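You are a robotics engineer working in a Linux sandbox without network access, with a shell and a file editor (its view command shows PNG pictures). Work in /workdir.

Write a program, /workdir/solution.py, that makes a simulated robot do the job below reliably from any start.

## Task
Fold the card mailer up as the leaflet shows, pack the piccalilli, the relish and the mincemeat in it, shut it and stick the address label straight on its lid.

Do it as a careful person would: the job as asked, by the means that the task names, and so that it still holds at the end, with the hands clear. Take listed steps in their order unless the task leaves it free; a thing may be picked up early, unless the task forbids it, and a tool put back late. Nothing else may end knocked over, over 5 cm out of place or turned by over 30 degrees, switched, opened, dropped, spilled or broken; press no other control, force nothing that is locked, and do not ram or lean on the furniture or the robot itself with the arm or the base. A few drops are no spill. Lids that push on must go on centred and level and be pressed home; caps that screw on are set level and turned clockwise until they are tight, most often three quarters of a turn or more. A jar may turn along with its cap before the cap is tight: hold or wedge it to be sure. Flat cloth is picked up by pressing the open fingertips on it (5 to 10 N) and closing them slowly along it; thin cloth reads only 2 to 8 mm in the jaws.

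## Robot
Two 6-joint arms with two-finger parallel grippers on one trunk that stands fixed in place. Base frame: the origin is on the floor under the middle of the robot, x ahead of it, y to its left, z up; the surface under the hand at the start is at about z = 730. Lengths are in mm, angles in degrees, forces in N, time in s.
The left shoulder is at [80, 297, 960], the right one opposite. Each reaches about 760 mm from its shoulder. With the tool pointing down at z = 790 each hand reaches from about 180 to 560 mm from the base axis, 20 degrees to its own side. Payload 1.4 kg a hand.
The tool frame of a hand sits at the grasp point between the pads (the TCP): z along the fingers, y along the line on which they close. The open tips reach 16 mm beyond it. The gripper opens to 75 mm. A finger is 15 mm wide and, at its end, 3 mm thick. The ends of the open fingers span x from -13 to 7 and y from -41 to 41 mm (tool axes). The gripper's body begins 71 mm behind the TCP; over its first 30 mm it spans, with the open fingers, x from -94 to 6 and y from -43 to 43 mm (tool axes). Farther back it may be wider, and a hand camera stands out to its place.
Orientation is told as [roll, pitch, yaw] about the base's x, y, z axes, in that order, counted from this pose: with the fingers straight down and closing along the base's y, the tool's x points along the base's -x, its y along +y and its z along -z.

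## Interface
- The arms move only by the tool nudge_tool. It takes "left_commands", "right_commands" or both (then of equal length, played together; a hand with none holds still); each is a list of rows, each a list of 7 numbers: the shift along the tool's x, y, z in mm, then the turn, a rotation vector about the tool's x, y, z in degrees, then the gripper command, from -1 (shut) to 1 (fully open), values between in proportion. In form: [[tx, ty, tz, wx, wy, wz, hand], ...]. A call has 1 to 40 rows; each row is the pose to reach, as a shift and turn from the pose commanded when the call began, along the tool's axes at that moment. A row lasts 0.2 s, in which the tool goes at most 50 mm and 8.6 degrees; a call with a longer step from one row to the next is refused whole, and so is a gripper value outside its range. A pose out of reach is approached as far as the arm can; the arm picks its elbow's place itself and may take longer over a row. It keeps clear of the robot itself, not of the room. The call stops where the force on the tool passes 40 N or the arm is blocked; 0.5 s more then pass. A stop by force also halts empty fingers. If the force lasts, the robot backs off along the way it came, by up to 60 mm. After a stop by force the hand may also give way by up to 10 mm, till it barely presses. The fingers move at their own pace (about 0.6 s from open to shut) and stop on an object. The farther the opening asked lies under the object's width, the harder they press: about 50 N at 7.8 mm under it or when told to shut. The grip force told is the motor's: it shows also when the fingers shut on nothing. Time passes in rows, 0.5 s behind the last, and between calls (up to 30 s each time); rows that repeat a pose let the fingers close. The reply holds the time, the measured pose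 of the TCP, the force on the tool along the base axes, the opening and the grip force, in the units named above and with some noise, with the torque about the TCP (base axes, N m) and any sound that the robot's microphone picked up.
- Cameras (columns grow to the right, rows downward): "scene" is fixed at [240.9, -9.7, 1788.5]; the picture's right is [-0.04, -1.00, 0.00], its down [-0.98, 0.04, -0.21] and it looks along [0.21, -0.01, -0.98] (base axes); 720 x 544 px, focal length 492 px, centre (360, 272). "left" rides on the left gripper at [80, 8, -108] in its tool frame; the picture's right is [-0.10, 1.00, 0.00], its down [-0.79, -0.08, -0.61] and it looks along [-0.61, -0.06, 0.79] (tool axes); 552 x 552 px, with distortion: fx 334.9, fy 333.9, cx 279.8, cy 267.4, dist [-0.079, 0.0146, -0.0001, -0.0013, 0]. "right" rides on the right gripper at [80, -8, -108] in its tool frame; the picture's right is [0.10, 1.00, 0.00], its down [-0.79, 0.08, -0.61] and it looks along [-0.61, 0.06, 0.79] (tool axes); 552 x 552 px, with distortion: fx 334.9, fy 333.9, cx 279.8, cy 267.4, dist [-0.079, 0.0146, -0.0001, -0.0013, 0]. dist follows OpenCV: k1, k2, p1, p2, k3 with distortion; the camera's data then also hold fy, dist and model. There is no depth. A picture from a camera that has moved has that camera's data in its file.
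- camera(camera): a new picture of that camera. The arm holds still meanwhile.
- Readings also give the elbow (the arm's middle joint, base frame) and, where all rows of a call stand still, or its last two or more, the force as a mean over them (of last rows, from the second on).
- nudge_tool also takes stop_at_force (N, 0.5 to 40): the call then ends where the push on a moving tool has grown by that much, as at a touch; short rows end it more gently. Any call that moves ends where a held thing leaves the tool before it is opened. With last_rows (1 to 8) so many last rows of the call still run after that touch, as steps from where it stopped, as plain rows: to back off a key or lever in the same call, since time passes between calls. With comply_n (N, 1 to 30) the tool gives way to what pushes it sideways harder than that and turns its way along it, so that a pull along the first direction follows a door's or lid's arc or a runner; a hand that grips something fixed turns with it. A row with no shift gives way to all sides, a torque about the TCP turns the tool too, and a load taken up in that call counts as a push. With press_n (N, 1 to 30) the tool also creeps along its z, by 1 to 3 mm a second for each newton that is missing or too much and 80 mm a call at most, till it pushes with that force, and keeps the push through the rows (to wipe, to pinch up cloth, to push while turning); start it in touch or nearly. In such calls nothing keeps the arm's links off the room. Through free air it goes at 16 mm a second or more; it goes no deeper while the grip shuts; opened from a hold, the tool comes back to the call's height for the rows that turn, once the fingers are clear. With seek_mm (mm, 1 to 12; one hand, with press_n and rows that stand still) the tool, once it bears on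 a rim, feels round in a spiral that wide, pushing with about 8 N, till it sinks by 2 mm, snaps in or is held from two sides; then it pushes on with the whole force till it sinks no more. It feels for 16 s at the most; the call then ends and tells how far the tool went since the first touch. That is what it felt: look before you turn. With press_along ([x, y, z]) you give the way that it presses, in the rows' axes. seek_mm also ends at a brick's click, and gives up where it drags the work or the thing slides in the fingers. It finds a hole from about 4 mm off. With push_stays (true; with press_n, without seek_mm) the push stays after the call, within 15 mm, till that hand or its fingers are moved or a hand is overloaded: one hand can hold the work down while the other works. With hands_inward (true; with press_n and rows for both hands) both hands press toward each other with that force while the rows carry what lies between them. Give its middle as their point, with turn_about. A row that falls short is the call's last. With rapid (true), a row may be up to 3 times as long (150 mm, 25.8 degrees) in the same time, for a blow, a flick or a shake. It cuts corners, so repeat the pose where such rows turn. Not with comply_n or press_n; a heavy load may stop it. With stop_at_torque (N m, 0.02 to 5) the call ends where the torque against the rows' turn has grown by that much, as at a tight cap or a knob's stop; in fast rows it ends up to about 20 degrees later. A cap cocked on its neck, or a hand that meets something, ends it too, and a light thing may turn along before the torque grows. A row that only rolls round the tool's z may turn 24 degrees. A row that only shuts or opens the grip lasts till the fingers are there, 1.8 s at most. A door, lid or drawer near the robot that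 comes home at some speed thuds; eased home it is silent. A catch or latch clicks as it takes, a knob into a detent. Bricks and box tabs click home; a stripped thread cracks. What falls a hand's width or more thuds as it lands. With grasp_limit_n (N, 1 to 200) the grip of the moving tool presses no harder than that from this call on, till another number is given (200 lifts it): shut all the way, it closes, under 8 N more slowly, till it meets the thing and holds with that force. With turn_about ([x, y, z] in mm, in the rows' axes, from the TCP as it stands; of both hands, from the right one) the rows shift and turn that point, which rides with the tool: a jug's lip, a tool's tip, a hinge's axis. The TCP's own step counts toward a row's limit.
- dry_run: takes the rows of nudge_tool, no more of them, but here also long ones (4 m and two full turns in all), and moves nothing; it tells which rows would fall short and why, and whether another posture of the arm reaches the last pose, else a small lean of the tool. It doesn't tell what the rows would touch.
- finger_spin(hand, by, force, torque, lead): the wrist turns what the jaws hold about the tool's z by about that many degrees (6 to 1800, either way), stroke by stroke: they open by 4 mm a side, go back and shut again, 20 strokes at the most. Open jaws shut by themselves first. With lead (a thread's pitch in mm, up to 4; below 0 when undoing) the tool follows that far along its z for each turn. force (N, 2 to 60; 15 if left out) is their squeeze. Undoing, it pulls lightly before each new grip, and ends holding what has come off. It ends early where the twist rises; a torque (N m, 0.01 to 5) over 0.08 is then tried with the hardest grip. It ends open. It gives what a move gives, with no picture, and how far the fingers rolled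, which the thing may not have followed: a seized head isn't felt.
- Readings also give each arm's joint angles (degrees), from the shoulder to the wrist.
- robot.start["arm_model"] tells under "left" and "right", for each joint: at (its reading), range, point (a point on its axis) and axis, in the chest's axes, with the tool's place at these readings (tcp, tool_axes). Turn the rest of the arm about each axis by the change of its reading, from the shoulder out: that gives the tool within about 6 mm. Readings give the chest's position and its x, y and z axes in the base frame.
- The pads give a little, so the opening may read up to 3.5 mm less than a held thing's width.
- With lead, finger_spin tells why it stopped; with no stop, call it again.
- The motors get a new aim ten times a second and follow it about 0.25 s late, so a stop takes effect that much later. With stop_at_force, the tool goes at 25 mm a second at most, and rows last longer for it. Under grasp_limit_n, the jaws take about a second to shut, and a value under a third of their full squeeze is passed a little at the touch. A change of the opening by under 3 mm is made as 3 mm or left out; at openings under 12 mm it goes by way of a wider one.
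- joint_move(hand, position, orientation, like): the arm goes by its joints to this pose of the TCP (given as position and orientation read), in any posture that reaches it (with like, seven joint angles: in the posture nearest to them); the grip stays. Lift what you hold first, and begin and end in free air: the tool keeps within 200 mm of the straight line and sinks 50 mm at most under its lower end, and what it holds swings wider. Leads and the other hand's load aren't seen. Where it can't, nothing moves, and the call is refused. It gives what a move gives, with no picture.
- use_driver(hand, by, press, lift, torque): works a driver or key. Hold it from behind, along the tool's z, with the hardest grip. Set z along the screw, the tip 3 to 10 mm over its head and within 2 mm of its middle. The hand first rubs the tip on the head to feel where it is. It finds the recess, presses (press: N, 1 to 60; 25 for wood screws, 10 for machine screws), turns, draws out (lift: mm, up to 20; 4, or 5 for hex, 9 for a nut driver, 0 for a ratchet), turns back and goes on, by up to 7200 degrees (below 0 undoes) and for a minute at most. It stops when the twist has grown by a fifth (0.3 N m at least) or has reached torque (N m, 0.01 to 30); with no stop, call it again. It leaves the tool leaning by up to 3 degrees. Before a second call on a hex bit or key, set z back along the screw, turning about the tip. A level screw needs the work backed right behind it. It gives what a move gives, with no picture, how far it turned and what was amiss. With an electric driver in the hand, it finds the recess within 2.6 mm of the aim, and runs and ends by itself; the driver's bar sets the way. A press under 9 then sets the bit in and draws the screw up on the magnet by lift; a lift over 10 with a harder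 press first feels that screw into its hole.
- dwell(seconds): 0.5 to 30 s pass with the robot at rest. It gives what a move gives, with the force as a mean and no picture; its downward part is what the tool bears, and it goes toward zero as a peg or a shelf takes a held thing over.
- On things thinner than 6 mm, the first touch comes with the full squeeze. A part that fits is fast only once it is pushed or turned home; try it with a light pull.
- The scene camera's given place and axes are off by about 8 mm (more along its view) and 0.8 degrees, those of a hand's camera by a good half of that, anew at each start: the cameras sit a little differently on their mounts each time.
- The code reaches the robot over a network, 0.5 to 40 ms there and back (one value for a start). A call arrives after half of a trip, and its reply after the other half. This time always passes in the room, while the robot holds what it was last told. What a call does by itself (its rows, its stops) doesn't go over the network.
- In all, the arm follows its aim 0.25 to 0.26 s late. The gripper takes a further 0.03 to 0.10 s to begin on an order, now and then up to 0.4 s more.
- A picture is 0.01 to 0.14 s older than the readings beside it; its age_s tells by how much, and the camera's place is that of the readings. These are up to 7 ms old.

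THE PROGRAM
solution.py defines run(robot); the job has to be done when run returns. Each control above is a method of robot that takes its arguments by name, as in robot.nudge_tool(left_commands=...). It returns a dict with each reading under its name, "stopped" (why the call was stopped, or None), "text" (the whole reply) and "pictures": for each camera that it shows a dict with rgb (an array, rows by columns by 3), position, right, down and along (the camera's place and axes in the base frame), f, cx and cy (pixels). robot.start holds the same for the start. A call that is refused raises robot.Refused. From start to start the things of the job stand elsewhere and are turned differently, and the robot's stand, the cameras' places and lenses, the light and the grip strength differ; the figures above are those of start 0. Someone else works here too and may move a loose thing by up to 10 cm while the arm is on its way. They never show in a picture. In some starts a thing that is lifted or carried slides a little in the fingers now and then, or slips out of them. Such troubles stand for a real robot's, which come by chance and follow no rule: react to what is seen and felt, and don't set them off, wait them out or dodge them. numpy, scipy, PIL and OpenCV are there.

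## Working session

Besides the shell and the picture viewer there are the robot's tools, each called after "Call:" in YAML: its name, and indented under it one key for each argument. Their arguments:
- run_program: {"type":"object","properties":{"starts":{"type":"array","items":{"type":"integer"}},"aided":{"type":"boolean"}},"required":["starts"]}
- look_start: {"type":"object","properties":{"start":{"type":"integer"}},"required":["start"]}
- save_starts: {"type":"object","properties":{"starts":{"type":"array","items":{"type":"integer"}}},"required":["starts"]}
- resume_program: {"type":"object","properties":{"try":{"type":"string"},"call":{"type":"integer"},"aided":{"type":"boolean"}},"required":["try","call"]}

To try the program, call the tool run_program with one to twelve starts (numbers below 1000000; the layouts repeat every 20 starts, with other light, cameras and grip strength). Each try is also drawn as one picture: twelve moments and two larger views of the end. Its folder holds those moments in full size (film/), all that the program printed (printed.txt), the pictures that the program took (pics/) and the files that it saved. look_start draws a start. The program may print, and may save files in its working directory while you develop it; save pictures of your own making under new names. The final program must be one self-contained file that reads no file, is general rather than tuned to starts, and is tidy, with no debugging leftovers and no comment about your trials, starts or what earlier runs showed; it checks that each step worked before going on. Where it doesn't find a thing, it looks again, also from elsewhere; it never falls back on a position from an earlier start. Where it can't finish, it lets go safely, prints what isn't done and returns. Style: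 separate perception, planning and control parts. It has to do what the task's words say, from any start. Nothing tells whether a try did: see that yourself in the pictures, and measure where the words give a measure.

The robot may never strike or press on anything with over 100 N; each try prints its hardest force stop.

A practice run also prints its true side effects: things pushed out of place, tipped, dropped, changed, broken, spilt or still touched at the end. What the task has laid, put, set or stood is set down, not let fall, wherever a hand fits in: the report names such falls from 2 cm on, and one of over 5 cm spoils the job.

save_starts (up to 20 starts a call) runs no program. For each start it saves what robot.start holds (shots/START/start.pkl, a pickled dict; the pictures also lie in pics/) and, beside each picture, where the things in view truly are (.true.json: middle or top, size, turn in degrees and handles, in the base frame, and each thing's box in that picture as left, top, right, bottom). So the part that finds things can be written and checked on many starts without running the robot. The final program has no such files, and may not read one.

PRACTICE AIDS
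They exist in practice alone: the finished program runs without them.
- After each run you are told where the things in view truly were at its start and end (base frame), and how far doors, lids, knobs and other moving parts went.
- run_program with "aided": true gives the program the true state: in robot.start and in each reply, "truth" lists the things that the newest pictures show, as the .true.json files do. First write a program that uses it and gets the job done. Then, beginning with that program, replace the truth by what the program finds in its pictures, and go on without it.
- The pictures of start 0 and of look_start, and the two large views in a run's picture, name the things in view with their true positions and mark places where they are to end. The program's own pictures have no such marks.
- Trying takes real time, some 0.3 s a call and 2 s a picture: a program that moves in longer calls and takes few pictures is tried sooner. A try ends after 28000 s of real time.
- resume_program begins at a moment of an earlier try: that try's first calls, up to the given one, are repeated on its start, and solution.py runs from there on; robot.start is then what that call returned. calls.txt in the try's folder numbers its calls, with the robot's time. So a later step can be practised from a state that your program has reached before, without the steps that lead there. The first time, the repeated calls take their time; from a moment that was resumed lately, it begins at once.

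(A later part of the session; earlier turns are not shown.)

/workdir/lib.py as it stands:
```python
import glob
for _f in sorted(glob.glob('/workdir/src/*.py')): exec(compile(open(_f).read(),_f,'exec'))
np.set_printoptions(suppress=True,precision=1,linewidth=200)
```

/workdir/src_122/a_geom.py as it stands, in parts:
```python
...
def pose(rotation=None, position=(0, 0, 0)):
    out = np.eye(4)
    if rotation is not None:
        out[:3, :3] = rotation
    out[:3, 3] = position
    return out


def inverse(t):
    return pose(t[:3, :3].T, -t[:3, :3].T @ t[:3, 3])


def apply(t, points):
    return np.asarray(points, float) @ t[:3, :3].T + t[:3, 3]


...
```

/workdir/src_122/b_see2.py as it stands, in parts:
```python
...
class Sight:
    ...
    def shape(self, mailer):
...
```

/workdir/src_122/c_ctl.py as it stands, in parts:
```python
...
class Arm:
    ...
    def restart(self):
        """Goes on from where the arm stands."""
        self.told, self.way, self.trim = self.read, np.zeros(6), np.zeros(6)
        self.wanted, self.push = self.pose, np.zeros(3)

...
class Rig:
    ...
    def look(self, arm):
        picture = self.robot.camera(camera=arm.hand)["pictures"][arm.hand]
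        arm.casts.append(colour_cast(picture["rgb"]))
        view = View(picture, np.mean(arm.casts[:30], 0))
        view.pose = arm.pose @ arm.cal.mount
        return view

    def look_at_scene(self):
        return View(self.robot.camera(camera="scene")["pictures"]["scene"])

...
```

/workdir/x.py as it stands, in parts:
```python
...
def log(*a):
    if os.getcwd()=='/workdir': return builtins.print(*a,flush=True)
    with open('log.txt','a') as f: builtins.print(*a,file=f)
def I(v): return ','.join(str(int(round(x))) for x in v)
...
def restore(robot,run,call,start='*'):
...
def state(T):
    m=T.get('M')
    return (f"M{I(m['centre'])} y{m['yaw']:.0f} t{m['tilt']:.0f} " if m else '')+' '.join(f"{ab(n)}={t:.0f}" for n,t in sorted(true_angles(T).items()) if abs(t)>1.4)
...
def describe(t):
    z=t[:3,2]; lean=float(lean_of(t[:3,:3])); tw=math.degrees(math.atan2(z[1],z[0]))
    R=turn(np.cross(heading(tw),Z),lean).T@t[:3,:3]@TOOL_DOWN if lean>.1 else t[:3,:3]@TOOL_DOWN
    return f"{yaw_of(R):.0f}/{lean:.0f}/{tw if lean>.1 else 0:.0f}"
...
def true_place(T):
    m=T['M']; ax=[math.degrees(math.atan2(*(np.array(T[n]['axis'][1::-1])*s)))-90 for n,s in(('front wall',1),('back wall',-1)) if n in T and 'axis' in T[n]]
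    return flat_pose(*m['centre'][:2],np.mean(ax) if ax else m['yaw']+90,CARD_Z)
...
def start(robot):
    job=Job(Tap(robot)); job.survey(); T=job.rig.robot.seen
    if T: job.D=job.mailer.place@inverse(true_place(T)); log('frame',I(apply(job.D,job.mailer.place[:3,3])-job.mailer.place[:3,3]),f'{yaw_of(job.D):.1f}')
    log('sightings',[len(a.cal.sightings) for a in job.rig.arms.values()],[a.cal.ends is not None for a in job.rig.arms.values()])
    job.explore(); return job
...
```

```bash
cd /workdir && cat src/c_ctl.py; cat crop.py; ls runs/122_start411/pics | awk -F_ '$1>=395 && $1<=520' | grep png | tr '\n' ' '
```

```text
# ======================================================================
# Control
# ======================================================================

class Trouble(Exception):
    """A step that could not be done."""


class Arm:
    """One arm: turns wanted true poses into commands that allow for its errors and its joints' friction."""

    FRICTION = vec(0.38, 0.87, 0.9, 0.76, 0.7, 0.55)
    STIFFNESS = np.radians([80, 80, 80, 10, 10, 10])

    def __init__(self, hand, start):
        self.hand = hand
        self.side = 1 if hand == "left" else -1
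        chest = pose(np.array(start["chest axes"]).T, start["chest position"])
        self.kin = Kinematics(start["arm_model"][hand], chest)
        self.note(start)
        self.cal = Calibration(self.kin, inverse(self.read) @ View(start["pictures"][hand]).given)
        self.casts = [colour_cast(start["pictures"][hand]["rgb"])]
        self.opening = 75.0
        self.tip = vec(0, 0, 16)
        self.bias = vec(0, -0.05, -0.22, -0.05, 0, 0)
        self.unsure = False
        self.restart()

    def note(self, reply):
        h = self.hand
        axes = Rotation.from_euler("xyz", reply[h + "_orientation"], degrees=True).as_matrix() @ TOOL_DOWN
        self.read = pose(axes, reply[h + "_position"])
        self.q = self.kin.solve(self.read)
        self.width = reply[h + "_width"]
        self.force = np.array(reply[h + "_ft_force"])

    def restart(self):
        """Goes on from where the arm stands."""
        self.told, self.way, self.trim = self.read, np.zeros(6), np.zeros(6)
        self.wanted, self.push = self.pose, np.zeros(3)

    @property
    def lag(self):
        return self.kin.solve(self.told) - self.q - self.bias

    @property
    def lead(self):
        return np.tanh(self.lag / 0.3)

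    @property
    def links(self):
        effort = self.STIFFNESS * (self.lag - np.clip(self.lag, -self.FRICTION, self.FRICTION))
        return self.cal.link_angles(self.q, self.lead) - self.cal.GIVE * effort

    @property
    def pose(self):
        return self.kin.forward(self.links)

    @property
    def at(self):
        return apply(self.pose, self.tip)

    def effort(self, links, push):
        """The joints' torques with which the fingertip exerts this force."""
        tool, points, axes = self.kin.chain(links)
        tip = tool[..., :3, :3] @ self.tip + tool[..., :3, 3]
        return np.sum(axes * np.cross(tip[..., None, :] - points, push), -1) / 1000

    def straining(self, tools, push):
        """These poses, and those toward which the arm strains while it exerts a force there."""
        links = self.kin.solve(tools)
        return np.array([tools, self.kin.forward(links + self.effort(links, push) / self.STIFFNESS)])

    def within_reach(self, tool):
        """The links' angles for a pose, tilted a little about the fingertip where the wrist cannot bend so far."""
        links = self.kin.solve(tool)
        axis, tip = self.kin.chain(links)[2][3] * np.sign(links[3]), pose(None, apply(tool, self.tip))
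        best, most = None, -8
        for tilt in range(11):
            links = self.kin.solve(tip @ pose(turn(axis, -tilt), 0 * Z) @ inverse(tip) @ tool)
            slack = self.kin.slack(self.cal.motor_angles(links, 0))
            if slack > 1:
                return links
            if slack > most:
                best, most = links, slack
        if best is None:
            raise Trouble(f"the {self.hand} hand cannot reach {np.round(tool[:3, 3])}")
        return best

    def aim(self, links, push):
        """The pose to command so that the links come to these angles and the fingertip exerts this force."""
        effort = self.effort(links, push)
        lag = self.FRICTION * self.way + effort / self.STIFFNESS
        motors = self.cal.motor_angles(links, np.tanh(lag / 0.3)) + self.cal.GIVE * effort
        return self.kin.forward(motors + lag + self.bias + self.trim)

    def command(self, tool, push):
        links = self.within_reach(tool)
        self.way = np.clip(self.way + (links - self.kin.solve(self.wanted)) / 0.1, -1, 1)
        self.wanted, self.push = tool, push
        told = self.aim(links, push)
        leeway = max(np.linalg.norm(push) - 6, 0) / 2
        return shifted(told, np.clip(15 - platform_gap(told, self.opening), 0, leeway) * X)

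    def insist(self):
        """Adds to the coming commands what the joints lack under a load."""
        limit = vec(3, 3, 3, 10, 10, 5)
        self.trim = np.clip(self.trim + self.kin.solve(self.wanted) - self.links, -limit, limit)

    @property
    def miss(self):
        """How far the fingertip is from where it should be."""
        return self.at - apply(self.wanted, self.tip)

    def correct(self):
        """Alters the next command so that each joint makes up what it lacks."""
        lack = self.kin.solve(self.wanted) - self.links
        along = (lack * self.way > 0) & (np.abs(self.way) > 0.9)
        fix = np.abs(lack) > vec(0.06, 0.06, 0.08, 0.12, 0.15, 0.3)
        self.trim = np.clip(np.where(fix, np.where(along, self.trim + lack, 0), self.trim), -0.8, 0.8)
        self.way = np.where(fix, np.sign(lack), self.way)


def straight(start, poses, step=30.0, swing=6.0):
    out = []
    for goal in poses:
        gap = untwist(inverse(start) @ goal)
        count = int(max(np.linalg.norm(gap[:3]) / step, np.linalg.norm(gap[3:]) / swing)) + 1
        out += [blend(start, goal, (i + 1) / count) for i in range(count)]
        start = goal
    return out


def by_joints(arm, start, goal):
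    a, b = arm.kin.solve(start), arm.kin.solve(goal)
    count = int(np.abs(b - a).max() / 4) + 1
    return straight(start, [arm.kin.forward(a + (b - a) * (i + 1) / count) for i in range(count)], 35.0, 7.0)


class Rig:
    """Both arms and the cameras."""

    def __init__(self, robot):
        self.robot = robot
        self.arms = {hand: Arm(hand, robot.start) for hand in HANDS}
        self.left, self.right = self.arms["left"], self.arms["right"]
        self.reply, self.clicks, self.stops = robot.start, 0, {}

    def other(self, arm):
        return self.right if arm is self.left else self.left

    def note(self, reply):
        self.reply = reply
        self.clicks += "click" in reply["text"]
        for arm in self.arms.values():
            arm.note(reply)
        return reply

    def look(self, arm):
        picture = self.robot.camera(camera=arm.hand)["pictures"][arm.hand]
        arm.casts.append(colour_cast(picture["rgb"]))
        view = View(picture, np.mean(arm.casts[:30], 0))
        view.pose = arm.pose @ arm.cal.mount
        return view

    def look_at_scene(self):
        return View(self.robot.camera(camera="scene")["pictures"]["scene"])

    def last_stop(self, arm):
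        """Where the hand was when a call last ended early since it gripped, else where it is."""
        return self.stops.get(arm, arm.pose)[:3, 3]

    def send(self, commands, **options):
        """Runs lists of commanded poses, one for each arm, row by row together; tells the row that failed, if any."""
        count = max(len(c) for c in commands.values())
        for first in range(0, count, 40):
            rows = {}
            for arm, poses in commands.items():
                part = [poses[min(i, len(poses) - 1)] for i in range(first, min(first + 40, count))]
                rows[arm.hand + "_commands"] = [[*map(float, untwist(inverse(arm.told) @ t)), float(arm.opening / 37.5 - 1)]
                                                for t in part]
                arm.told = part[-1]
            reply = self.note(self.robot.nudge_tool(**rows, **options))
            if reply["stopped"] or "out of reach" in reply["text"]:
                for arm in self.arms.values() if reply["stopped"] else commands:
                    arm.restart()
                    arm.unsure, self.stops[arm] = True, arm.pose
                row = re.search(r"row (\d+)", reply["text"])
                return first + (int(row[1]) - 1 if row else 0)
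        return None

    def anchor(self, arm):
        """After a call that ended early, gives the arm a command that is known again."""
        here = arm.read
        angles = Rotation.from_matrix(here[:3, :3] @ TOOL_DOWN).as_euler("xyz", degrees=True)
        try:
            self.note(self.robot.joint_move(hand=arm.hand, position=here[:3, 3].tolist(), orientation=angles.tolist(),
                                            like=[float(q) for q in self.reply[arm.hand + "_joint angles"]]))
        except self.robot.Refused:
            return
        arm.told, arm.unsure = here, False

    def play(self, paths, pushes=None, rest=2, tries=3, **options):
        """Moves arms along lists of true poses, together; pushes lists the force to exert at each. After a stop the
        rest of the way is tried again, unless the hand has met something hard."""
        for arm in paths:
            if arm.unsure:
                self.anchor(arm)
        before = {arm: (arm.wanted, arm.way, arm.push) for arm in self.arms.values()}
        pushes = {**{arm: np.zeros((len(path), 3)) for arm, path in paths.items()}, **(pushes or {})}
        try:
            commands = {arm: [arm.command(*aim) for aim in zip(path, pushes[arm])] for arm, path in paths.items()}
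        except Trouble:
            for arm, state in before.items():
                arm.wanted, arm.way, arm.push = state
            raise
        count = max(len(c) for c in commands.values())
        even, sources = {arm: [] for arm in commands}, []
        last = {arm: arm.told for arm in commands}
        for i in range(count + rest):
            goals = {arm: c[min(i, len(c) - 1)] for arm, c in commands.items()}
            split = max(len(straight(last[arm], [goals[arm]], 48.0, 8.4)) for arm in goals)
            for arm in goals:
                even[arm] += [blend(last[arm], goals[arm], (k + 1) / split) for k in range(split)]
            sources += [i] * split
            last = goals
        failed = self.send(even, **options)
        if failed is None or not self.reply["stopped"]:
            return failed is None
        stop = self.reply["text"]
        for arm in set(before) - set(paths) if tries > 1 else ():
            self.play({arm: [before[arm][0]]}, {arm: [before[arm][2]]}, tries=1)
        force = re.search(r"limit at (\d+) N", stop)
        if force:
            tries = 1 if int(force[1]) > 44 else min(tries, 2)
        left = [{arm: rows[min(sources[failed], len(rows) - 1):] for arm, rows in d.items()} for d in (paths, pushes)]
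        return tries > 1 and self.play(*left, rest, tries - 1, **options)

    def move(self, arm, *poses, step=25.0, swing=6.0, width=None, push=(0, 0, 0), **options):
        arm.opening = arm.opening if width is None else width
        path = straight(arm.wanted, poses, step, swing)
        path += path[-1:] * (int(np.linalg.norm(arm.push - push) / 3) + 1 - len(path))
        return self.play({arm: path}, {arm: np.linspace(arm.push, push, len(path) + 1)[1:]}, **options)

    def drive(self, arm, tools, pushes, step=12.0, swing=6.0, **options):
        """Moves the fingertip through poses, exerting a force at each."""
        path, forces = [], []
        for before, tool, old, push in zip([arm.wanted] + list(tools), tools, [arm.push] + list(pushes), pushes):
            gap = untwist(inverse(before) @ tool)
            far = np.linalg.norm(apply(tool, arm.tip) - apply(before, arm.tip))
            count = int(max(far / step, np.linalg.norm(gap[3:]) / swing, np.linalg.norm(push - old) / 3)) + 1
            ends = [t @ pose(None, arm.tip) for t in (before, tool)]
            path += [blend(*ends, (i + 1) / count) @ pose(None, -arm.tip) for i in range(count)]
            forces += list(np.linspace(old, push, count + 1)[1:])
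        return self.play({arm: path}, {arm: forces}, **{"rest": 1, **options})

    def travel(self, arm, goal):
        return self.play({arm: by_joints(arm, arm.wanted, goal)})

    def settle(self, arm, within=0.8):
        """Brings a free hand closer to the pose wanted."""
        for _ in range(3):
            if np.linalg.norm(arm.pose[:3, 3] - arm.wanted[:3, 3]) < within:
                break
            arm.correct()
            self.play({arm: [arm.wanted]})
        arm.trim = arm.trim * 0.5

    def creep(self, arm, tools):
        """Goes through poses that lie in a line, making up at each what the hand lacked at the one before."""
        for tool in tools:
            self.move(arm, tool, step=10, rest=1)
            if abs(arm.miss[2]) > 9:
                return False
            arm.insist()
        return True

    def grip(self, arm, width, rows=3, **options):
        arm.opening = width
        self.stops.pop(arm, None)
        self.send({arm: [arm.told] * rows}, **options)
import sys,cv2,numpy as np,glob
# crop.py cols size RUN:pic[:x,y,s] ...
ims=[]; cols,size=int(sys.argv[1]),int(sys.argv[2]); box=(0,0,552)
for a in sys.argv[3:]:
    p=a.split(':')
    if p[0]: d=glob.glob('/workdir/runs/'+p[0].replace('/','_start'))[0]
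    if len(p)>2: box=tuple(map(int,p[2].split(',')))
    im=cv2.imread((glob.glob(f'{d}/pics/{p[1]}_*.png')+glob.glob(f'{d}/film/{p[1]}_*.png'))[0]); x,y,s=box
    im=cv2.resize(im[y:y+s,x:x+s],(size,size),interpolation=cv2.INTER_CUBIC); cv2.putText(im,p[1],(5,20),0,.7,(0,255,255),2); ims.append(im)
while len(ims)%cols: ims.append(np.zeros_like(ims[0]))
cv2.imwrite('/workdir/v/m.png',np.vstack([np.hstack(ims[i:i+cols]) for i in range(0,len(ims),cols)]))
430_left.png 431_right.png 433_left.png 437_left.png 460_left.png 463_left.png 464_right.png 466_left.png 472_left.png 508_left.png 509_right.png 511_left.png 514_left.png 
```

```bash
cd /workdir && grep -n "JAR_\|OVER_WALL" src/a_geom.py src/d_plan.py | head -50; sed -n '/^def jar_slot/,/^def label_presses/p' src/d_plan.py | head -150
```

```text
src/a_geom.py:285:JAR_RADIUS, JAR_HEIGHT, JAR_GRIP = 21.0, 38.0, vec(0, 0, 27)
src/a_geom.py:286:JAR_POINTS = np.array([radius * heading(h) + z * Z for h in range(0, 360, 24)
src/a_geom.py:287:                       for radius, z in ((JAR_RADIUS, 20), (JAR_RADIUS, JAR_HEIGHT), (13, JAR_HEIGHT))])
src/a_geom.py:320:                         + [apply(self.place, JAR_POINTS + (*spot, 0)) for spot in self.contents.values()])
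src/d_plan.py:639:JAR_SLOTS = dict(zip(JARS, ((18, 0), (-2, -43), (-2, 43))))
src/d_plan.py:640:JAR_SHORTFALL = 3.5
src/d_plan.py:641:OVER_WALL = 90 * Z
src/d_plan.py:646:    x, y = JAR_SLOTS[name]
src/d_plan.py:647:    out, (u, v) = np.sign(y), contents.get(JARS[0], JAR_SLOTS[JARS[0]])
src/d_plan.py:653:    tools = np.array([drawn_back(jar @ pose(turn(Z, h) @ tool_axes(0, lean), JAR_GRIP), 6 * (max(leans) > 50))
src/d_plan.py:666:    places, second = jar_grasps(arm, goal, leans, 56, room, OVER_WALL)
src/d_plan.py:670:    higher = heading(askew[i, j]) @ (JAR_GRIP[2], JAR_RADIUS, 0) - JAR_GRIP[2]
src/d_plan.py:683:    return jar[2, 2] > 0.9 and z < 12 and -12 < x < 35 and abs(y) < 51 and abs(y - JAR_SLOTS[name][1]) < 12
def jar_slot(name, contents):
    """Where a jar is lowered into the tray: an outer one well clear of the one in the middle."""
    x, y = JAR_SLOTS[name]
    out, (u, v) = np.sign(y), contents.get(JARS[0], JAR_SLOTS[JARS[0]])
    return vec(x, out * np.clip(out * v + math.sqrt(max(49 ** 2 - (x - u) ** 2, 0)), abs(y), 50), 0)


def jar_grasps(arm, jar, leans, width, room, above):
    """For each lean of the hand against the jar, the best grasp of a jar with this pose, and its cost."""
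    tools = np.array([drawn_back(jar @ pose(turn(Z, h) @ tool_axes(0, lean), JAR_GRIP), 6 * (max(leans) > 50))
                      for lean in leans for h in range(0, 360, 10)])
    cost = strain(arm, tools, width, room, care=6) + 0.3 * strain(arm, shifted(tools, above), width, room)
    cost = (cost + 0.002 * lean_of(tools[:, :3, :3]) ** 2).reshape(len(leans), -1)
    return tools.reshape(*cost.shape, 4, 4)[range(len(cost)), cost.argmin(1)], cost.min(1)


def jar_transfer(arm, jar, goal, room):
    """The poses in which to take a jar and to set it down at a goal, and their cost. A fallen jar is set down on the
    rim of its foot, so far toward upright that it comes to stand."""
    fallen = jar[2, 2] < 0.7
    leans = np.arange(-90, 91, 5) if fallen else np.arange(-30, 51, 5)
    picks, first = jar_grasps(arm, jar, leans, 64, room, 35 * Z)
    places, second = jar_grasps(arm, goal, leans, 56, room, OVER_WALL)
    askew = np.abs(leans[:, None] - leans)
    cost = first[:, None] + second + np.where(askew <= 50 * fallen, 0.05 * askew ** 2, np.inf)
    i, j = np.unravel_index(cost.argmin(), cost.shape)
    higher = heading(askew[i, j]) @ (JAR_GRIP[2], JAR_RADIUS, 0) - JAR_GRIP[2]
    return picks[i], shifted(places[j], higher * Z), cost[i, j]


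def jars_in(mailer, loose):
    """Where the jars stand that are in the tray, well packed or not."""
    spots = {name: (inverse(mailer.place) @ jar)[:2, 3] for name, jar in loose.items()}
    return {**{name: spot for name, spot in spots.items() if PANELS["base"].covers(spot[None])[0]}, **mailer.contents}


def well_packed(name, jar):
    """Whether a jar with this pose in the mailer stands near its slot, and leaves room for the wings and the tuck flap."""
    x, y, z = jar[:3, 3]
    return jar[2, 2] > 0.9 and z < 12 and -12 < x < 35 and abs(y) < 51 and abs(y - JAR_SLOTS[name][1]) < 12


TWIST_SPOTS = {"left lid wing": [((166, 106), range(-165, -104, 10))], "right lid wing": [((166, -106), range(105, 166, 10))],
               "tuck flap": [((229, y), range(120, 241, 10)) for y in (-35, 0, 35)]}


class Twist:
    """The ways in which a hand can grip a flap and turn it through these shapes of the mailer."""

    def __init__(self, arm, name, mailer, shapes, things):
        self.arm, self.touches = arm, [Touch(None, None, shape, width=3.0) for shape in shapes]
        grasps = np.array([pose(np.c_[np.cross(up, heading(way)), up, heading(way)], vec(*spot, -THICK / 2) - 16 * heading(way))
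                           for spot, ways in TWIST_SPOTS[name] for way in ways for up in (Z, -Z)])
        self.paths = np.array([shape.frames[name] @ grasps for shape in shapes])
        self.cost = strain(arm, drawn_back(self.paths[0], 45), 48.0, Room([mailer], things))
        for shape, tools in zip(shapes, self.paths):
            self.cost += strain(arm, tools, 3.0, Room([shape], things, (name,)))

    def best(self, other):
        cost = self.cost + sum(nearness(arms_margin(self.arm, tools, 12.0, other)) for tools in self.paths)
        return list(self.paths[:, cost.argmin()]), cost.min()


def wing_plough(mailer, side):
    """With one finger behind the lid, the other pushes the half-raised wing in until it lies between them."""
    s, normal = SIDES[side], mailer.direction("lid", Z)
    inward = mailer.direction("lid", -s * Y)
    steps = ((118, 0, 58), (92, 2, 66), (76, 3, 102), (58, 2, 136), (40, 1, 148))
    touches = [Touch(mailer.point("lid", 162, s * y, 7), 0 * Z, mailer.bent({side + " lid wing": angle}), force * inward, 36.0)
               for y, force, angle in steps]
    return touches, gripping(normal, inward, -s * np.arange(0, 51, 5))


def by_rim(mailer, side, force):
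    """Ways of pressing on the outer edge of a side wall's top, clear of the lid."""
    turns = gripping(mailer.direction("base", X), -Z, range(-20, 21, 10), range(-40, 41, 10))
    tools = np.concatenate([touching(turns, Touch(mailer.point("base", x, SIDES[side] * 90.5, 53), 0 * Z, None))
                            for x in (-25, 0, 20)])
    return Holds(tools, 0.004 * lean_of(tools[:, :3, :3]) ** 2 + 100 * tools[:, 2, 0] ** 2, force, 0.0)


CURLING = ((-8, 53, 5, 233), (5, 61, 12, 234), (16, 75, 20, 235), (23, 88, 24, 237), (28, 99, 28, 239), (33, 107, 32, 240),
           (39, 111, 36, 240), (45, 113, 36, 240), (51, 114, 36, 240), (58, 113, 36, 239), (65, 111, 36, 237))
SHUTTING = ((72, 103, 28, 170), (78, 99, 17, 170), (84, 95, 4, 170), (90, 90, -14, 176))


def shutting_stroke(mailer, y, finger, limp):
    """With the tuck flap's crease between the fingers, one finger brings the lid over and curls the flap in behind the
    front wall; then the hand rolls, and the other finger pushes the lid down. A step gives the angles of the lid and
    the flap, the hand's lean, and where the finger bears: at first nearer to the crease, if that is limp."""
    def step(name, finger, lid, tuck, lean, x):
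        liking = pad_toward(finger * (-1 if name == "lid" else 1), mailer.direction("base", turn(-Y, lean) @ X), 5)
        return face_touch(mailer.bent({"lid": lid, "tuck flap": tuck}), name, (x, y), 6, width=36.0, finger=finger, liking=liking)

    def bending(touch):
        bent, creases = touch.mailer, ("lid", "tuck flap")
        levers = [np.cross(bent.direction(name, PANELS[name].axis), touch.point - bent.point(name, *PANELS[name].hinge))
                  for name in creases]
        moments = np.minimum(vec(1.8, 2.6) * [bent.angles[name] - mailer.angles[name] for name in creases], (180, 140))
        return touch._replace(push=np.linalg.pinv(levers) @ moments)

    def curling(lid, tuck, lean, x):
        nearer = limp * np.interp(lid, (16, 33), (18, 0))
        return bending(step("tuck flap", finger, lid, max(tuck, rest + 5 * limp), lean, x - nearer))

    rest = mailer.angles["tuck flap"]
    touches = [curling(*values) for values in ((mailer.angles["lid"], rest, 0, 231), *CURLING) if not is_tucked(mailer)]
    touches += [step("lid", -finger, *values) for values in SHUTTING]
    touches.insert(0, touches[0]._replace(point=touches[0].point - 12 * touches[0].into))
    return touches, gripping(mailer.direction("base", X), -Z, range(-40, 41, 10), range(-40, 41, 4))


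LABEL_HEADING = 45
LABEL_GRASP = pose(tool_axes(LABEL_HEADING - 90, 64, LABEL_HEADING), (-19, 0, 0)) @ pose(None, -fingertip(0, 0))
LABEL_IN_HAND = inverse(LABEL_GRASP) @ about(vec(-19, 0, 0), heading(LABEL_HEADING + 90), 27)
LABEL_SPOT = vec(0, -20, 53)
LABEL_SLIDE = flat_pose(4, 3, 1.8, 0)


def label_presses(mailer, *spots):
```

```bash
cd /workdir && ls runs/122_start411/pics | awk -F_ '$1>=360 && $1<=440' | grep png | tr '\n' ' '; grep camera runs/122_start411/calls.txt | awk '$1>=360 && $1<=500' | cut -d' ' -f1 | tr '\n' ' '; python crop.py 4 400 122/411:437:0,0,552 :460 :463 :464 :466 :472 :508 :509
```

```text
371_left.png 372_right.png 391_left.png 392_right.png 430_left.png 431_right.png 433_left.png 437_left.png 379 380 382 386 408 411 412 414 420 454 455 457 460 497 498 
```

View /workdir/v/m.png

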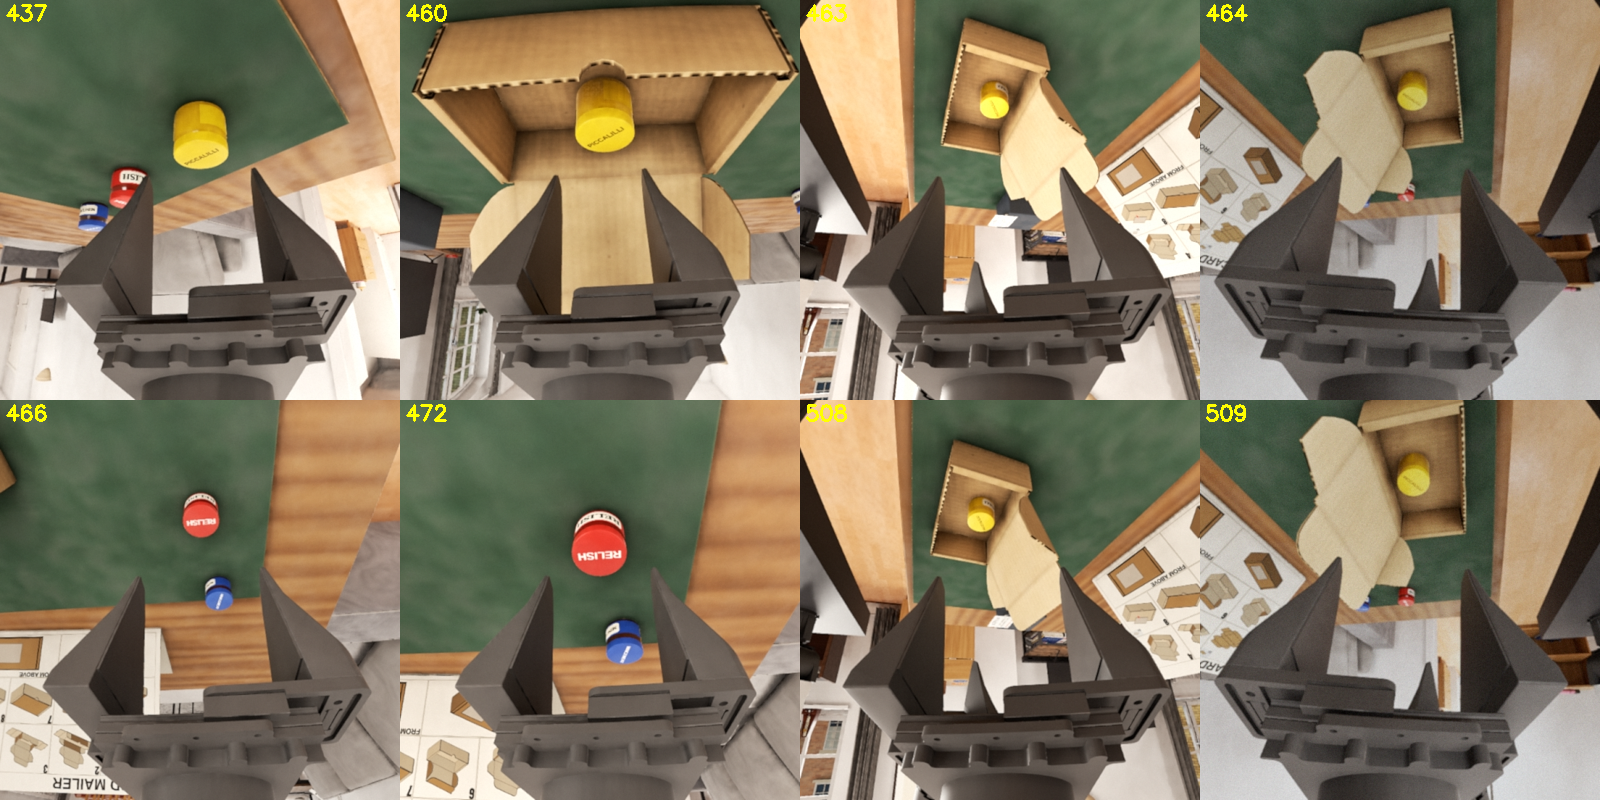

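```bash
cd /workdir && ls runs/122_start411 runs/122_start411/film; cat runs/122_start411/pics/472_left.json | head -c 1200; echo; sed -n '/STEP pack the picc/,/STEP fold the left wing/p' runs/123_start411/log.txt | cut -c1-170
```

```text
runs/122_start411:
calls.txt
film
film.png
pics
printed.txt
solution.py

runs/122_start411/film:
00_0s.png
01_48s.png
02_90s.png
03_151s.png
04_239s.png
05_386s.png
06_552s.png
07_769s.png
08_953s.png
09_1173s.png
10_1374s.png
11_1647s.png
{"position": [401.3, 321.4, 931.1], "right": [0.1283, 0.9914, 0.0261], "down": [0.7191, -0.1111, 0.686], "along": [0.683, -0.0692, -0.7271], "f": 334.9, "cx": 279.8, "cy": 267.4, "fy": 333.9, "dist": [-0.079, 0.0146, -0.0001, -0.0013, 0], "model": "radial", "age_s": 0.034}
STEP pack the piccalilli #356 t=811 real=1059 cpu=58
 JAR #358 picc 368,294,740  fit 2 err 1,-1,1 
   plan l 4 |50/30/50 -0/30/-0
 JAR #363 picc 368,295,739  fit 1 err 1,-1,0 
  gripped t=834 l -2,298,25 m 1,1,0 F 0,0,0 w41 M371,-2,740 t0 lbe=89 lfe=89
  set t=853 l 18,-3,28 m -2,0,1 F 0,-1,-2 w41 rin=96 rwt=83
 JAR #383 picc in 16,-4  fit 1 err -1,-2,0 
 SEE #387 M371,-2,740 y-90 t0 lin=88 low=90 lwt=92 lid=-27 rin=96 row=90 rwt=83 | err -2,-1,0 rwt~90 rin~90
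STEP pack the relish #387 t=866 real=1116 cpu=61
 JAR #389 reli 496,307,739  fit 0 err 0,0,0 
   plan l 1 |0/10/0 -90/10/-90
 JAR #395 reli 497,308,739  fit 0 err 0,0,0 
  gripped t=890 l 129,311,25 m 2,0,1 F 0,0,-1 w41 
  set t=910 l -6,-51,28 m -4,-2,0 F 0,0,-2 w41 
 JAR #415 reli in -6,-49  fit 1 err -1,-2,0 
 JAR #415 picc in 17,-4  fit 2 err -1,-2,0 
 SEE #419 M371,-2,740 y-90 t0 fw=89 low=90 lwt=92 lid=-27 rfe=89 rin=96 row=90 rwt=83 | err -2,-2,0 rwt~90 rin~90
STEP pack the mincemeat #419 t=925 real=1172 cpu=64
 JAR #421 minc 633,325,739  fit 0 err -1,1,0 
   plan l 14 |0/25/0 -90/25/-90
 JAR #426 minc 632,323,738  fit 1 err -2,-1,-1 
  gripped t=944 l 261,326,24 m 0,-1,0 F 1,0,-1 w41 
  set t=963 l -6,40,27 m -4,0,0 F 1,-1,-6 w41 
 JAR #444 minc in -6,35  fit 6 err 0,-4,0 
 JAR #444 reli in -7,-51  fit 1 err 0,-4,0 
 JAR #444 picc in 17,-5  fit 3 err 0,-4,0 
 SEE #447 M371,-2,740 y-90 t0 fw=89 low=90 lwt=92 lid=-27 rfe=89 rin=96 row=90 rwt=83 | err -2,-1,0 rwt~90 rin~90
STEP fold the left wing #447 t=968 real=1221 cpu=67
```

```bash
cd /workdir && cat > solution.py <<'EOF'
import sys; sys.path.insert(0,'/workdir')
from x import *
def run(robot):
    call=387
    job=restore(robot,123,call,'411'); rig=job.rig
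    log(robot.start['text'])
    for a in rig.arms.values(): a.restart(); rig.look(a); log(a.hand,state(rig.robot.fresh))
    rig.look_at_scene()
    T=rig.robot.fresh; P=true_place(T)
    for n in JARS:
        if n in T: log(n,I(apply(inverse(P),T[n]['centre'])),T[n]['tilt'])
    log('hand',I(apply(inverse(job.D@P),job.left.pose[:3,3])),describe(job.left.pose))
EOF
```

```text
(no output)
```

Call:
resume_program:
  try: "122_start411"
  call: 434
  aided: true

```text
start 411: the program ran to its end; ended at 964 s after 3 calls; force stops 0; side effects: jp jar2 is still touched; picture: runs/124_start411/film.png
truly, at the start (base frame, mm): card mailer middle [402.0, -32.0, 740.0], turned -91.0 degrees; piccalilli middle [368.0, 295.0, 758.0], turned 176.0 degrees; card mailer inside top [406.0, -32.0, 742.0], turned -91.0 degrees; relish middle [497.0, 307.0, 758.0], turned -91.0 degrees; mincemeat middle [634.0, 323.0, 758.0], turned -16.0 degrees; address label middle [514.0, -368.0, 814.0], turned -91.0 degrees; card mailer front wall middle [324.0, -31.0, 740.0], turned to 0.0 degrees (shut 90.0, open 0.0); card mailer right front ear middle [324.0, -141.0, 740.0], turned to -0.0 degrees (shut 90.0, open 0.0); card mailer left front ear middle [326.0, 79.0, 740.0], turned to -0.0 degrees (shut 90.0, open 0.0); card mailer right outer wall middle [401.0, -149.0, 740.0], turned to 0.0 degrees (shut 90.0, open 0.0); card mailer left outer wall middle [403.0, 86.0, 740.0], turned to 0.0 degrees (shut 90.0, open 0.0); card mailer right wall top middle [400.0, -179.0, 740.0], turned to -0.0 degrees (shut 90.0, open 0.0); card mailer left wall top middle [403.0, 116.0, 740.0], turned to -0.0 degrees (shut 90.0, open 0.0); parcel project board middle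 [469.0, -32.0, 734.0], turned -91.0 degrees; card mailer back wall middle [480.0, -32.0, 740.0], turned to -0.0 degrees (shut 90.0, open 0.0); card mailer right inner wall middle [400.0, -208.0, 740.0], turned to -0.0 degrees (shut 90.0, open 0.0)
truly, at the end (base frame, mm): card mailer middle [370.0, -39.0, 740.0], turned -95.0 degrees; piccalilli middle [382.0, -41.0, 761.0], turned 125.0 degrees; card mailer inside top [374.0, -39.0, 742.0], turned -95.0 degrees; relish middle [373.0, -56.0, 800.0], turned 177.0 degrees; mincemeat middle [634.0, 323.0, 758.0], turned -16.0 degrees; address label middle [514.0, -368.0, 814.0], turned -91.0 degrees; card mailer back wall middle [421.0, -43.0, 767.0], turned to 90.0 degrees (shut 90.0, open 0.0); card mailer front wall middle [318.0, -35.0, 767.0], turned to 89.4 degrees (shut 90.0, open 0.0); card mailer lid middle [438.0, -44.0, 841.0], turned to -19.3 degrees (shut 90.0, open 0.0); card mailer right wall top middle [363.0, -126.0, 794.0], turned to 80.6 degrees (shut 90.0, open 0.0); card mailer right inner wall middle [363.0, -123.0, 769.0], turned to 98.5 degrees (shut 90.0, open 0.0); card mailer left wall top middle [377.0, 49.0, 794.0], turned to 83.4 degrees (shut 90.0, open 0.0); card mailer left inner wall middle [376.0, 45.0, 769.0], turned to 95.7 degrees (shut 90.0, open 0.0); card mailer right lid wing middle [430.0, -143.0, 841.0], turned to -0.3 degrees (shut 90.0, open 0.0); card mailer left lid wing middle [428.0, 44.0, 847.0], turned to 66.3 degrees (shut 90.0, open 0.0); parcel project board middle [469.0, -32.0, 734.0], turned -91.0 degrees
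truly, parts that move: card mailer front wall turns from 90 (shut) to 0 (open) degrees: 0 at the start, 0 to 134.9 on the way, 89.4 at the end; card mailer right front ear turns from 90 (shut) to 0 (open) degrees: -0 at the start, -1.2 to 165.8 on the way, 89.4 at the end; card mailer left front ear turns from 90 (shut) to 0 (open) degrees: -0 at the start, -1.2 to 161.2 on the way, 89.4 at the end; card mailer right outer wall turns from 90 (shut) to 0 (open) degrees: 0 at the start, 0 to 90.5 on the way, 89.5 at the end; card mailer left outer wall turns from 90 (shut) to 0 (open) degrees: 0 at the start, -1.9 to 90.6 on the way, 89.5 at the end; card mailer right wall top turns from 90 (shut) to 0 (open) degrees: -0 at the start, -0 to 98.8 on the way, 80.6 at the end; card mailer left wall top turns from 90 (shut) to 0 (open) degrees: -0 at the start, -0.6 to 99.1 on the way, 83.4 at the end; card mailer back wall turns from 90 (shut) to 0 (open) degrees: -0 at the start, -0 to 152.2 on the way, 90 at the end
```

```bash
cd /workdir; cat runs/124_start411/log.txt | cut -c1-250; ls runs/124_start411/pics; python - <<'EOF'
import cv2,glob,numpy as np
fs=sorted(glob.glob('/workdir/runs/124_start411/pics/*.png'))[-3:]+['/workdir/runs/122_start411/film/08_953s.png']
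ims=[cv2.imread(f) for f in fs]
ims=[cv2.resize(i,(int(i.shape[1]*420/i.shape[0]),420)) for i in ims]
cv2.imwrite('/workdir/v/m.png',np.hstack(ims))
EOF
```

```text
time: 963.7
left_position: [372.3, -61.6, 810.7]
left_orientation: [1.1, -6.2, -94.2]
left_ft_force: [1.3, -2.4, 6.2]
left_moment: [0.09, 0.14, 0.01]
left_width: 41.4
left_grip_force: 26.7
left_joint angles: [51.6, 56.5, 0.0, 59.0, 59.2, 86.6, -42.4]
left_elbow: [209.0, 112.0, 1106.0]
right_position: [275.2, -501.3, 947.3]
right_orientation: [0.4, -4.7, -47.7]
right_ft_force: [-0.9, 2.0, 1.6]
right_moment: [-0.01, -0.1, 0.07]
right_width: 74.7
right_grip_force: 0.0
right_joint angles: [-43.7, 10.5, 0.0, 99.9, 64.9, 89.9, 3.9]
right_elbow: [109.1, -347.1, 1220.1]
left joints allow a turn about the tool's z of: [70.0, -160.0]
chest position: [-0.3, -0.0, 960.2]
chest axes: [[1.0, 0.0, 0.0001], [0.0, 1.0, 0.0], [-0.0001, 0.0, 1.0]]
left M370,-39,740 y-95 t0 bw=90 fw=89 lin=96 lwt=83 lid=-19 rbe=89 rfe=89 rin=98 row=90 rwt=81
right M370,-39,740 y-95 t0 bw=90 fw=89 lin=96 lwt=83 lid=-19 rbe=89 rfe=89 rin=98 row=90 rwt=81
piccalilli 12,-1,19 0
relish 4,-17,58 0
mincemeat 234,382,16 0
hand 4,-15,64 -92/5/-92
489_left.json
489_left.png
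490_right.json
490_right.png
491_scene.json
491_scene.png
```

View /workdir/v/m.png

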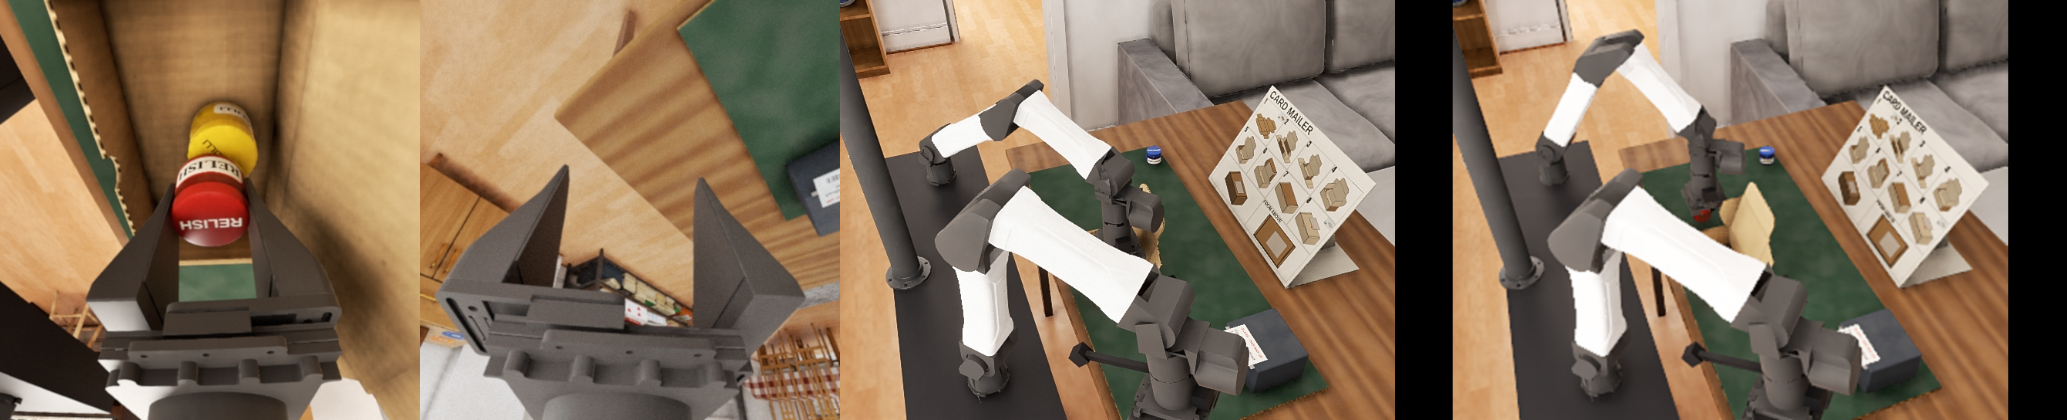

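```bash
cd /workdir && ls runs/122_start411/pics | awk -F_ '$1>=120 && $1<=440' | grep png | tr '\n' ' '; sed -n '/^def ear_stroke/,/^def /p' src/d_plan.py; sed -n '/^PANELS/,/^class Mailer/p' src/a_geom.py; grep -n "def make_panels" -A45 src/a_geom.py | head -80
```

```text
132_left.png 133_right.png 158_left.png 159_right.png 174_left.png 175_right.png 213_left.png 214_right.png 232_left.png 233_right.png 261_left.png 262_right.png 290_left.png 291_right.png 310_left.png 311_right.png 331_left.png 332_right.png 371_left.png 372_right.png 391_left.png 392_right.png 430_left.png 431_right.png 433_left.png 437_left.png def ear_stroke(mailer, side, end, top):
    """An open finger goes behind an ear and swings it in. The back wall, and the lid with it, may rise meanwhile."""
    name, s, e = f"{side} {end} ear", SIDES[side], 1 if end == "back" else -1
    rest, touches = mailer.angles[name], []
    for angle in np.linspace(rest, top, int((top - rest) / 26) + 2):
        bent = mailer.bent({name: angle, end + " wall": np.interp(angle, (50, 150), (78, 62))})
        spot = (e * np.interp(angle, (0, 90), (69, 66)), s * 117)
        touch = face_touch(bent, name, spot, CREASE_MOMENT["ear"] / 30 * (angle - rest) / 110, width=44.0, finger=-s * e)
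        risen = [mailer.bent({name: 180, "back wall": 96})] if end == "back" and 20 < angle < 120 and rest < 50 else []
        touches.append(bearing_low(touch._replace(other_shapes=risen), name, 51.5, 1.15))
    first = touches[0]
    overhang = (first.mailer.point(name, e * 98, s * 112, 0) - mailer.point(name, e * 98, s * 112, 0)) @ first.into
    back = unit(first.into * (1, 1, 0)) * (9 + max(overhang, 0))
    return [first._replace(point=first.point - back, mailer=mailer)] + touches


def rolled(mailer, side, outer, roll):
PANELS = cut_panels()

JARS = ("piccalilli", "relish", "mincemeat")
JAR_RADIUS, JAR_HEIGHT, JAR_GRIP = 21.0, 38.0, vec(0, 0, 27)
JAR_POINTS = np.array([radius * heading(h) + z * Z for h in range(0, 360, 24)
                       for radius, z in ((JAR_RADIUS, 20), (JAR_RADIUS, JAR_HEIGHT), (13, JAR_HEIGHT))])


class Mailer:
```

```bash
cd /workdir && python crop.py 5 360 122/411:232:100,0,360 :261 :290 :310 :331 :371 :391 :430 :463 :508; sed -n '/^def cut_panels/,/^PANELS/p' src/a_geom.py;  sed -n '/^class Mailer/,$p' src/a_geom.py
```

```text
def cut_panels():
    ear = np.array([(52.9, 87.4), (52.9, 130), (58.3, 134.3), (86.1, 134.3), (100.5, 109.3), (102, 87.4)])
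    wing = np.array([(106, 79), (108.1, 86.9), (111.4, 93.8), (117.3, 101.2), (126.4, 109.3), (137.3, 116.6),
                     (148.5, 122.9), (181.4, 122.9), (196.9, 79)])
    outer = mirrored([(90.7, 52.7), (143.8, 52.7)])[:, ::-1]
    top = mirrored([(143.8, 48.9), (150.6, 48.5)])[:, ::-1]
    inner = mirrored([(150.6, 48.5), (200.7, 45.7), (200.7, 9.5), (203.6, 9)])[:, ::-1]
    panels = {
        "base": Panel(None, 0, X, mirrored([(-51.5, 90.7), (51.5, 90.7)])),
        "front wall": Panel("base", 51.5, -X, mirrored([(-93.7, 0.1), (-95, 5), (-98.8, 8.9), (-104, 10.3),
                                                        (-104, 87.7), (-51.5, 87.7)])),
        "back wall": Panel("base", 51.5, X, mirrored([(51.5, 87.7), (104, 87.7)])),
        "lid": Panel("back wall", 104, X, mirrored([(104, 79.5), (202, 79.5)])),
        "tuck flap": Panel("lid", 202, X, mirrored([(202, 74.7), (227.9, 74.7), (235.8, 73.2), (243.1, 68.4),
                                                    (248.1, 61.2), (249.7, 52.4)]))}
    for side, s in SIDES.items():
        panels[side + " front ear"] = Panel("front wall", 87.4, s * Y, ear * (-1, s))
        panels[side + " back ear"] = Panel("back wall", 87.4, s * Y, ear * (1, s))
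        panels[side + " lid wing"] = Panel("lid", 79, s * Y, wing * (1, s))
        panels[side + " outer wall"] = Panel("base", 90.7, s * Y, outer * (1, s))
        panels[side + " wall top"] = Panel(side + " outer wall", 143.8, s * Y, top * (1, s))
        panels[side + " inner wall"] = Panel(side + " wall top", 150.6, s * Y, inner * (1, s))
    return panels


PANELS = cut_panels()
class Mailer:
    """The mailer's place, the angles of its creases, and the spots of its floor on which jars stand."""

    def __init__(self, place, angles=None, contents=None):
        self.place, self.contents = place, contents or {}
        self.angles = {**dict.fromkeys(PANELS, 0.0), **(angles or {})}
        self.frames = {"base": place}
        for name, panel in list(PANELS.items())[1:]:
            self.frames[name] = self.frames[panel.parent] @ about(panel.hinge, panel.axis, self.angles[name])

    def bent(self, angles):
        return Mailer(self.place, {**self.angles, **angles}, self.contents)

    def moved(self, place):
        return Mailer(place, self.angles, self.contents)

    def without(self, jar):
        return self.filled({name: spot for name, spot in self.contents.items() if name != jar})

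    def filled(self, contents):
        return Mailer(self.place, self.angles, contents)

    def point(self, name, *flat):
        return apply(self.frames[name], flat)

    def direction(self, name, flat):
        return self.frames[name][:3, :3] @ flat

    def cloud(self, without=()):
        return np.vstack([apply(self.frames[name], panel.cloud) for name, panel in PANELS.items() if name not in without]
                         + [apply(self.place, JAR_POINTS + (*spot, 0)) for spot in self.contents.values()])

    def on_face(self, name, *flat):
        """A point of a panel's outer face, and the direction in which a push there folds the panel."""
        return self.point(name, *flat, -THICK), self.direction(name, Z)
```

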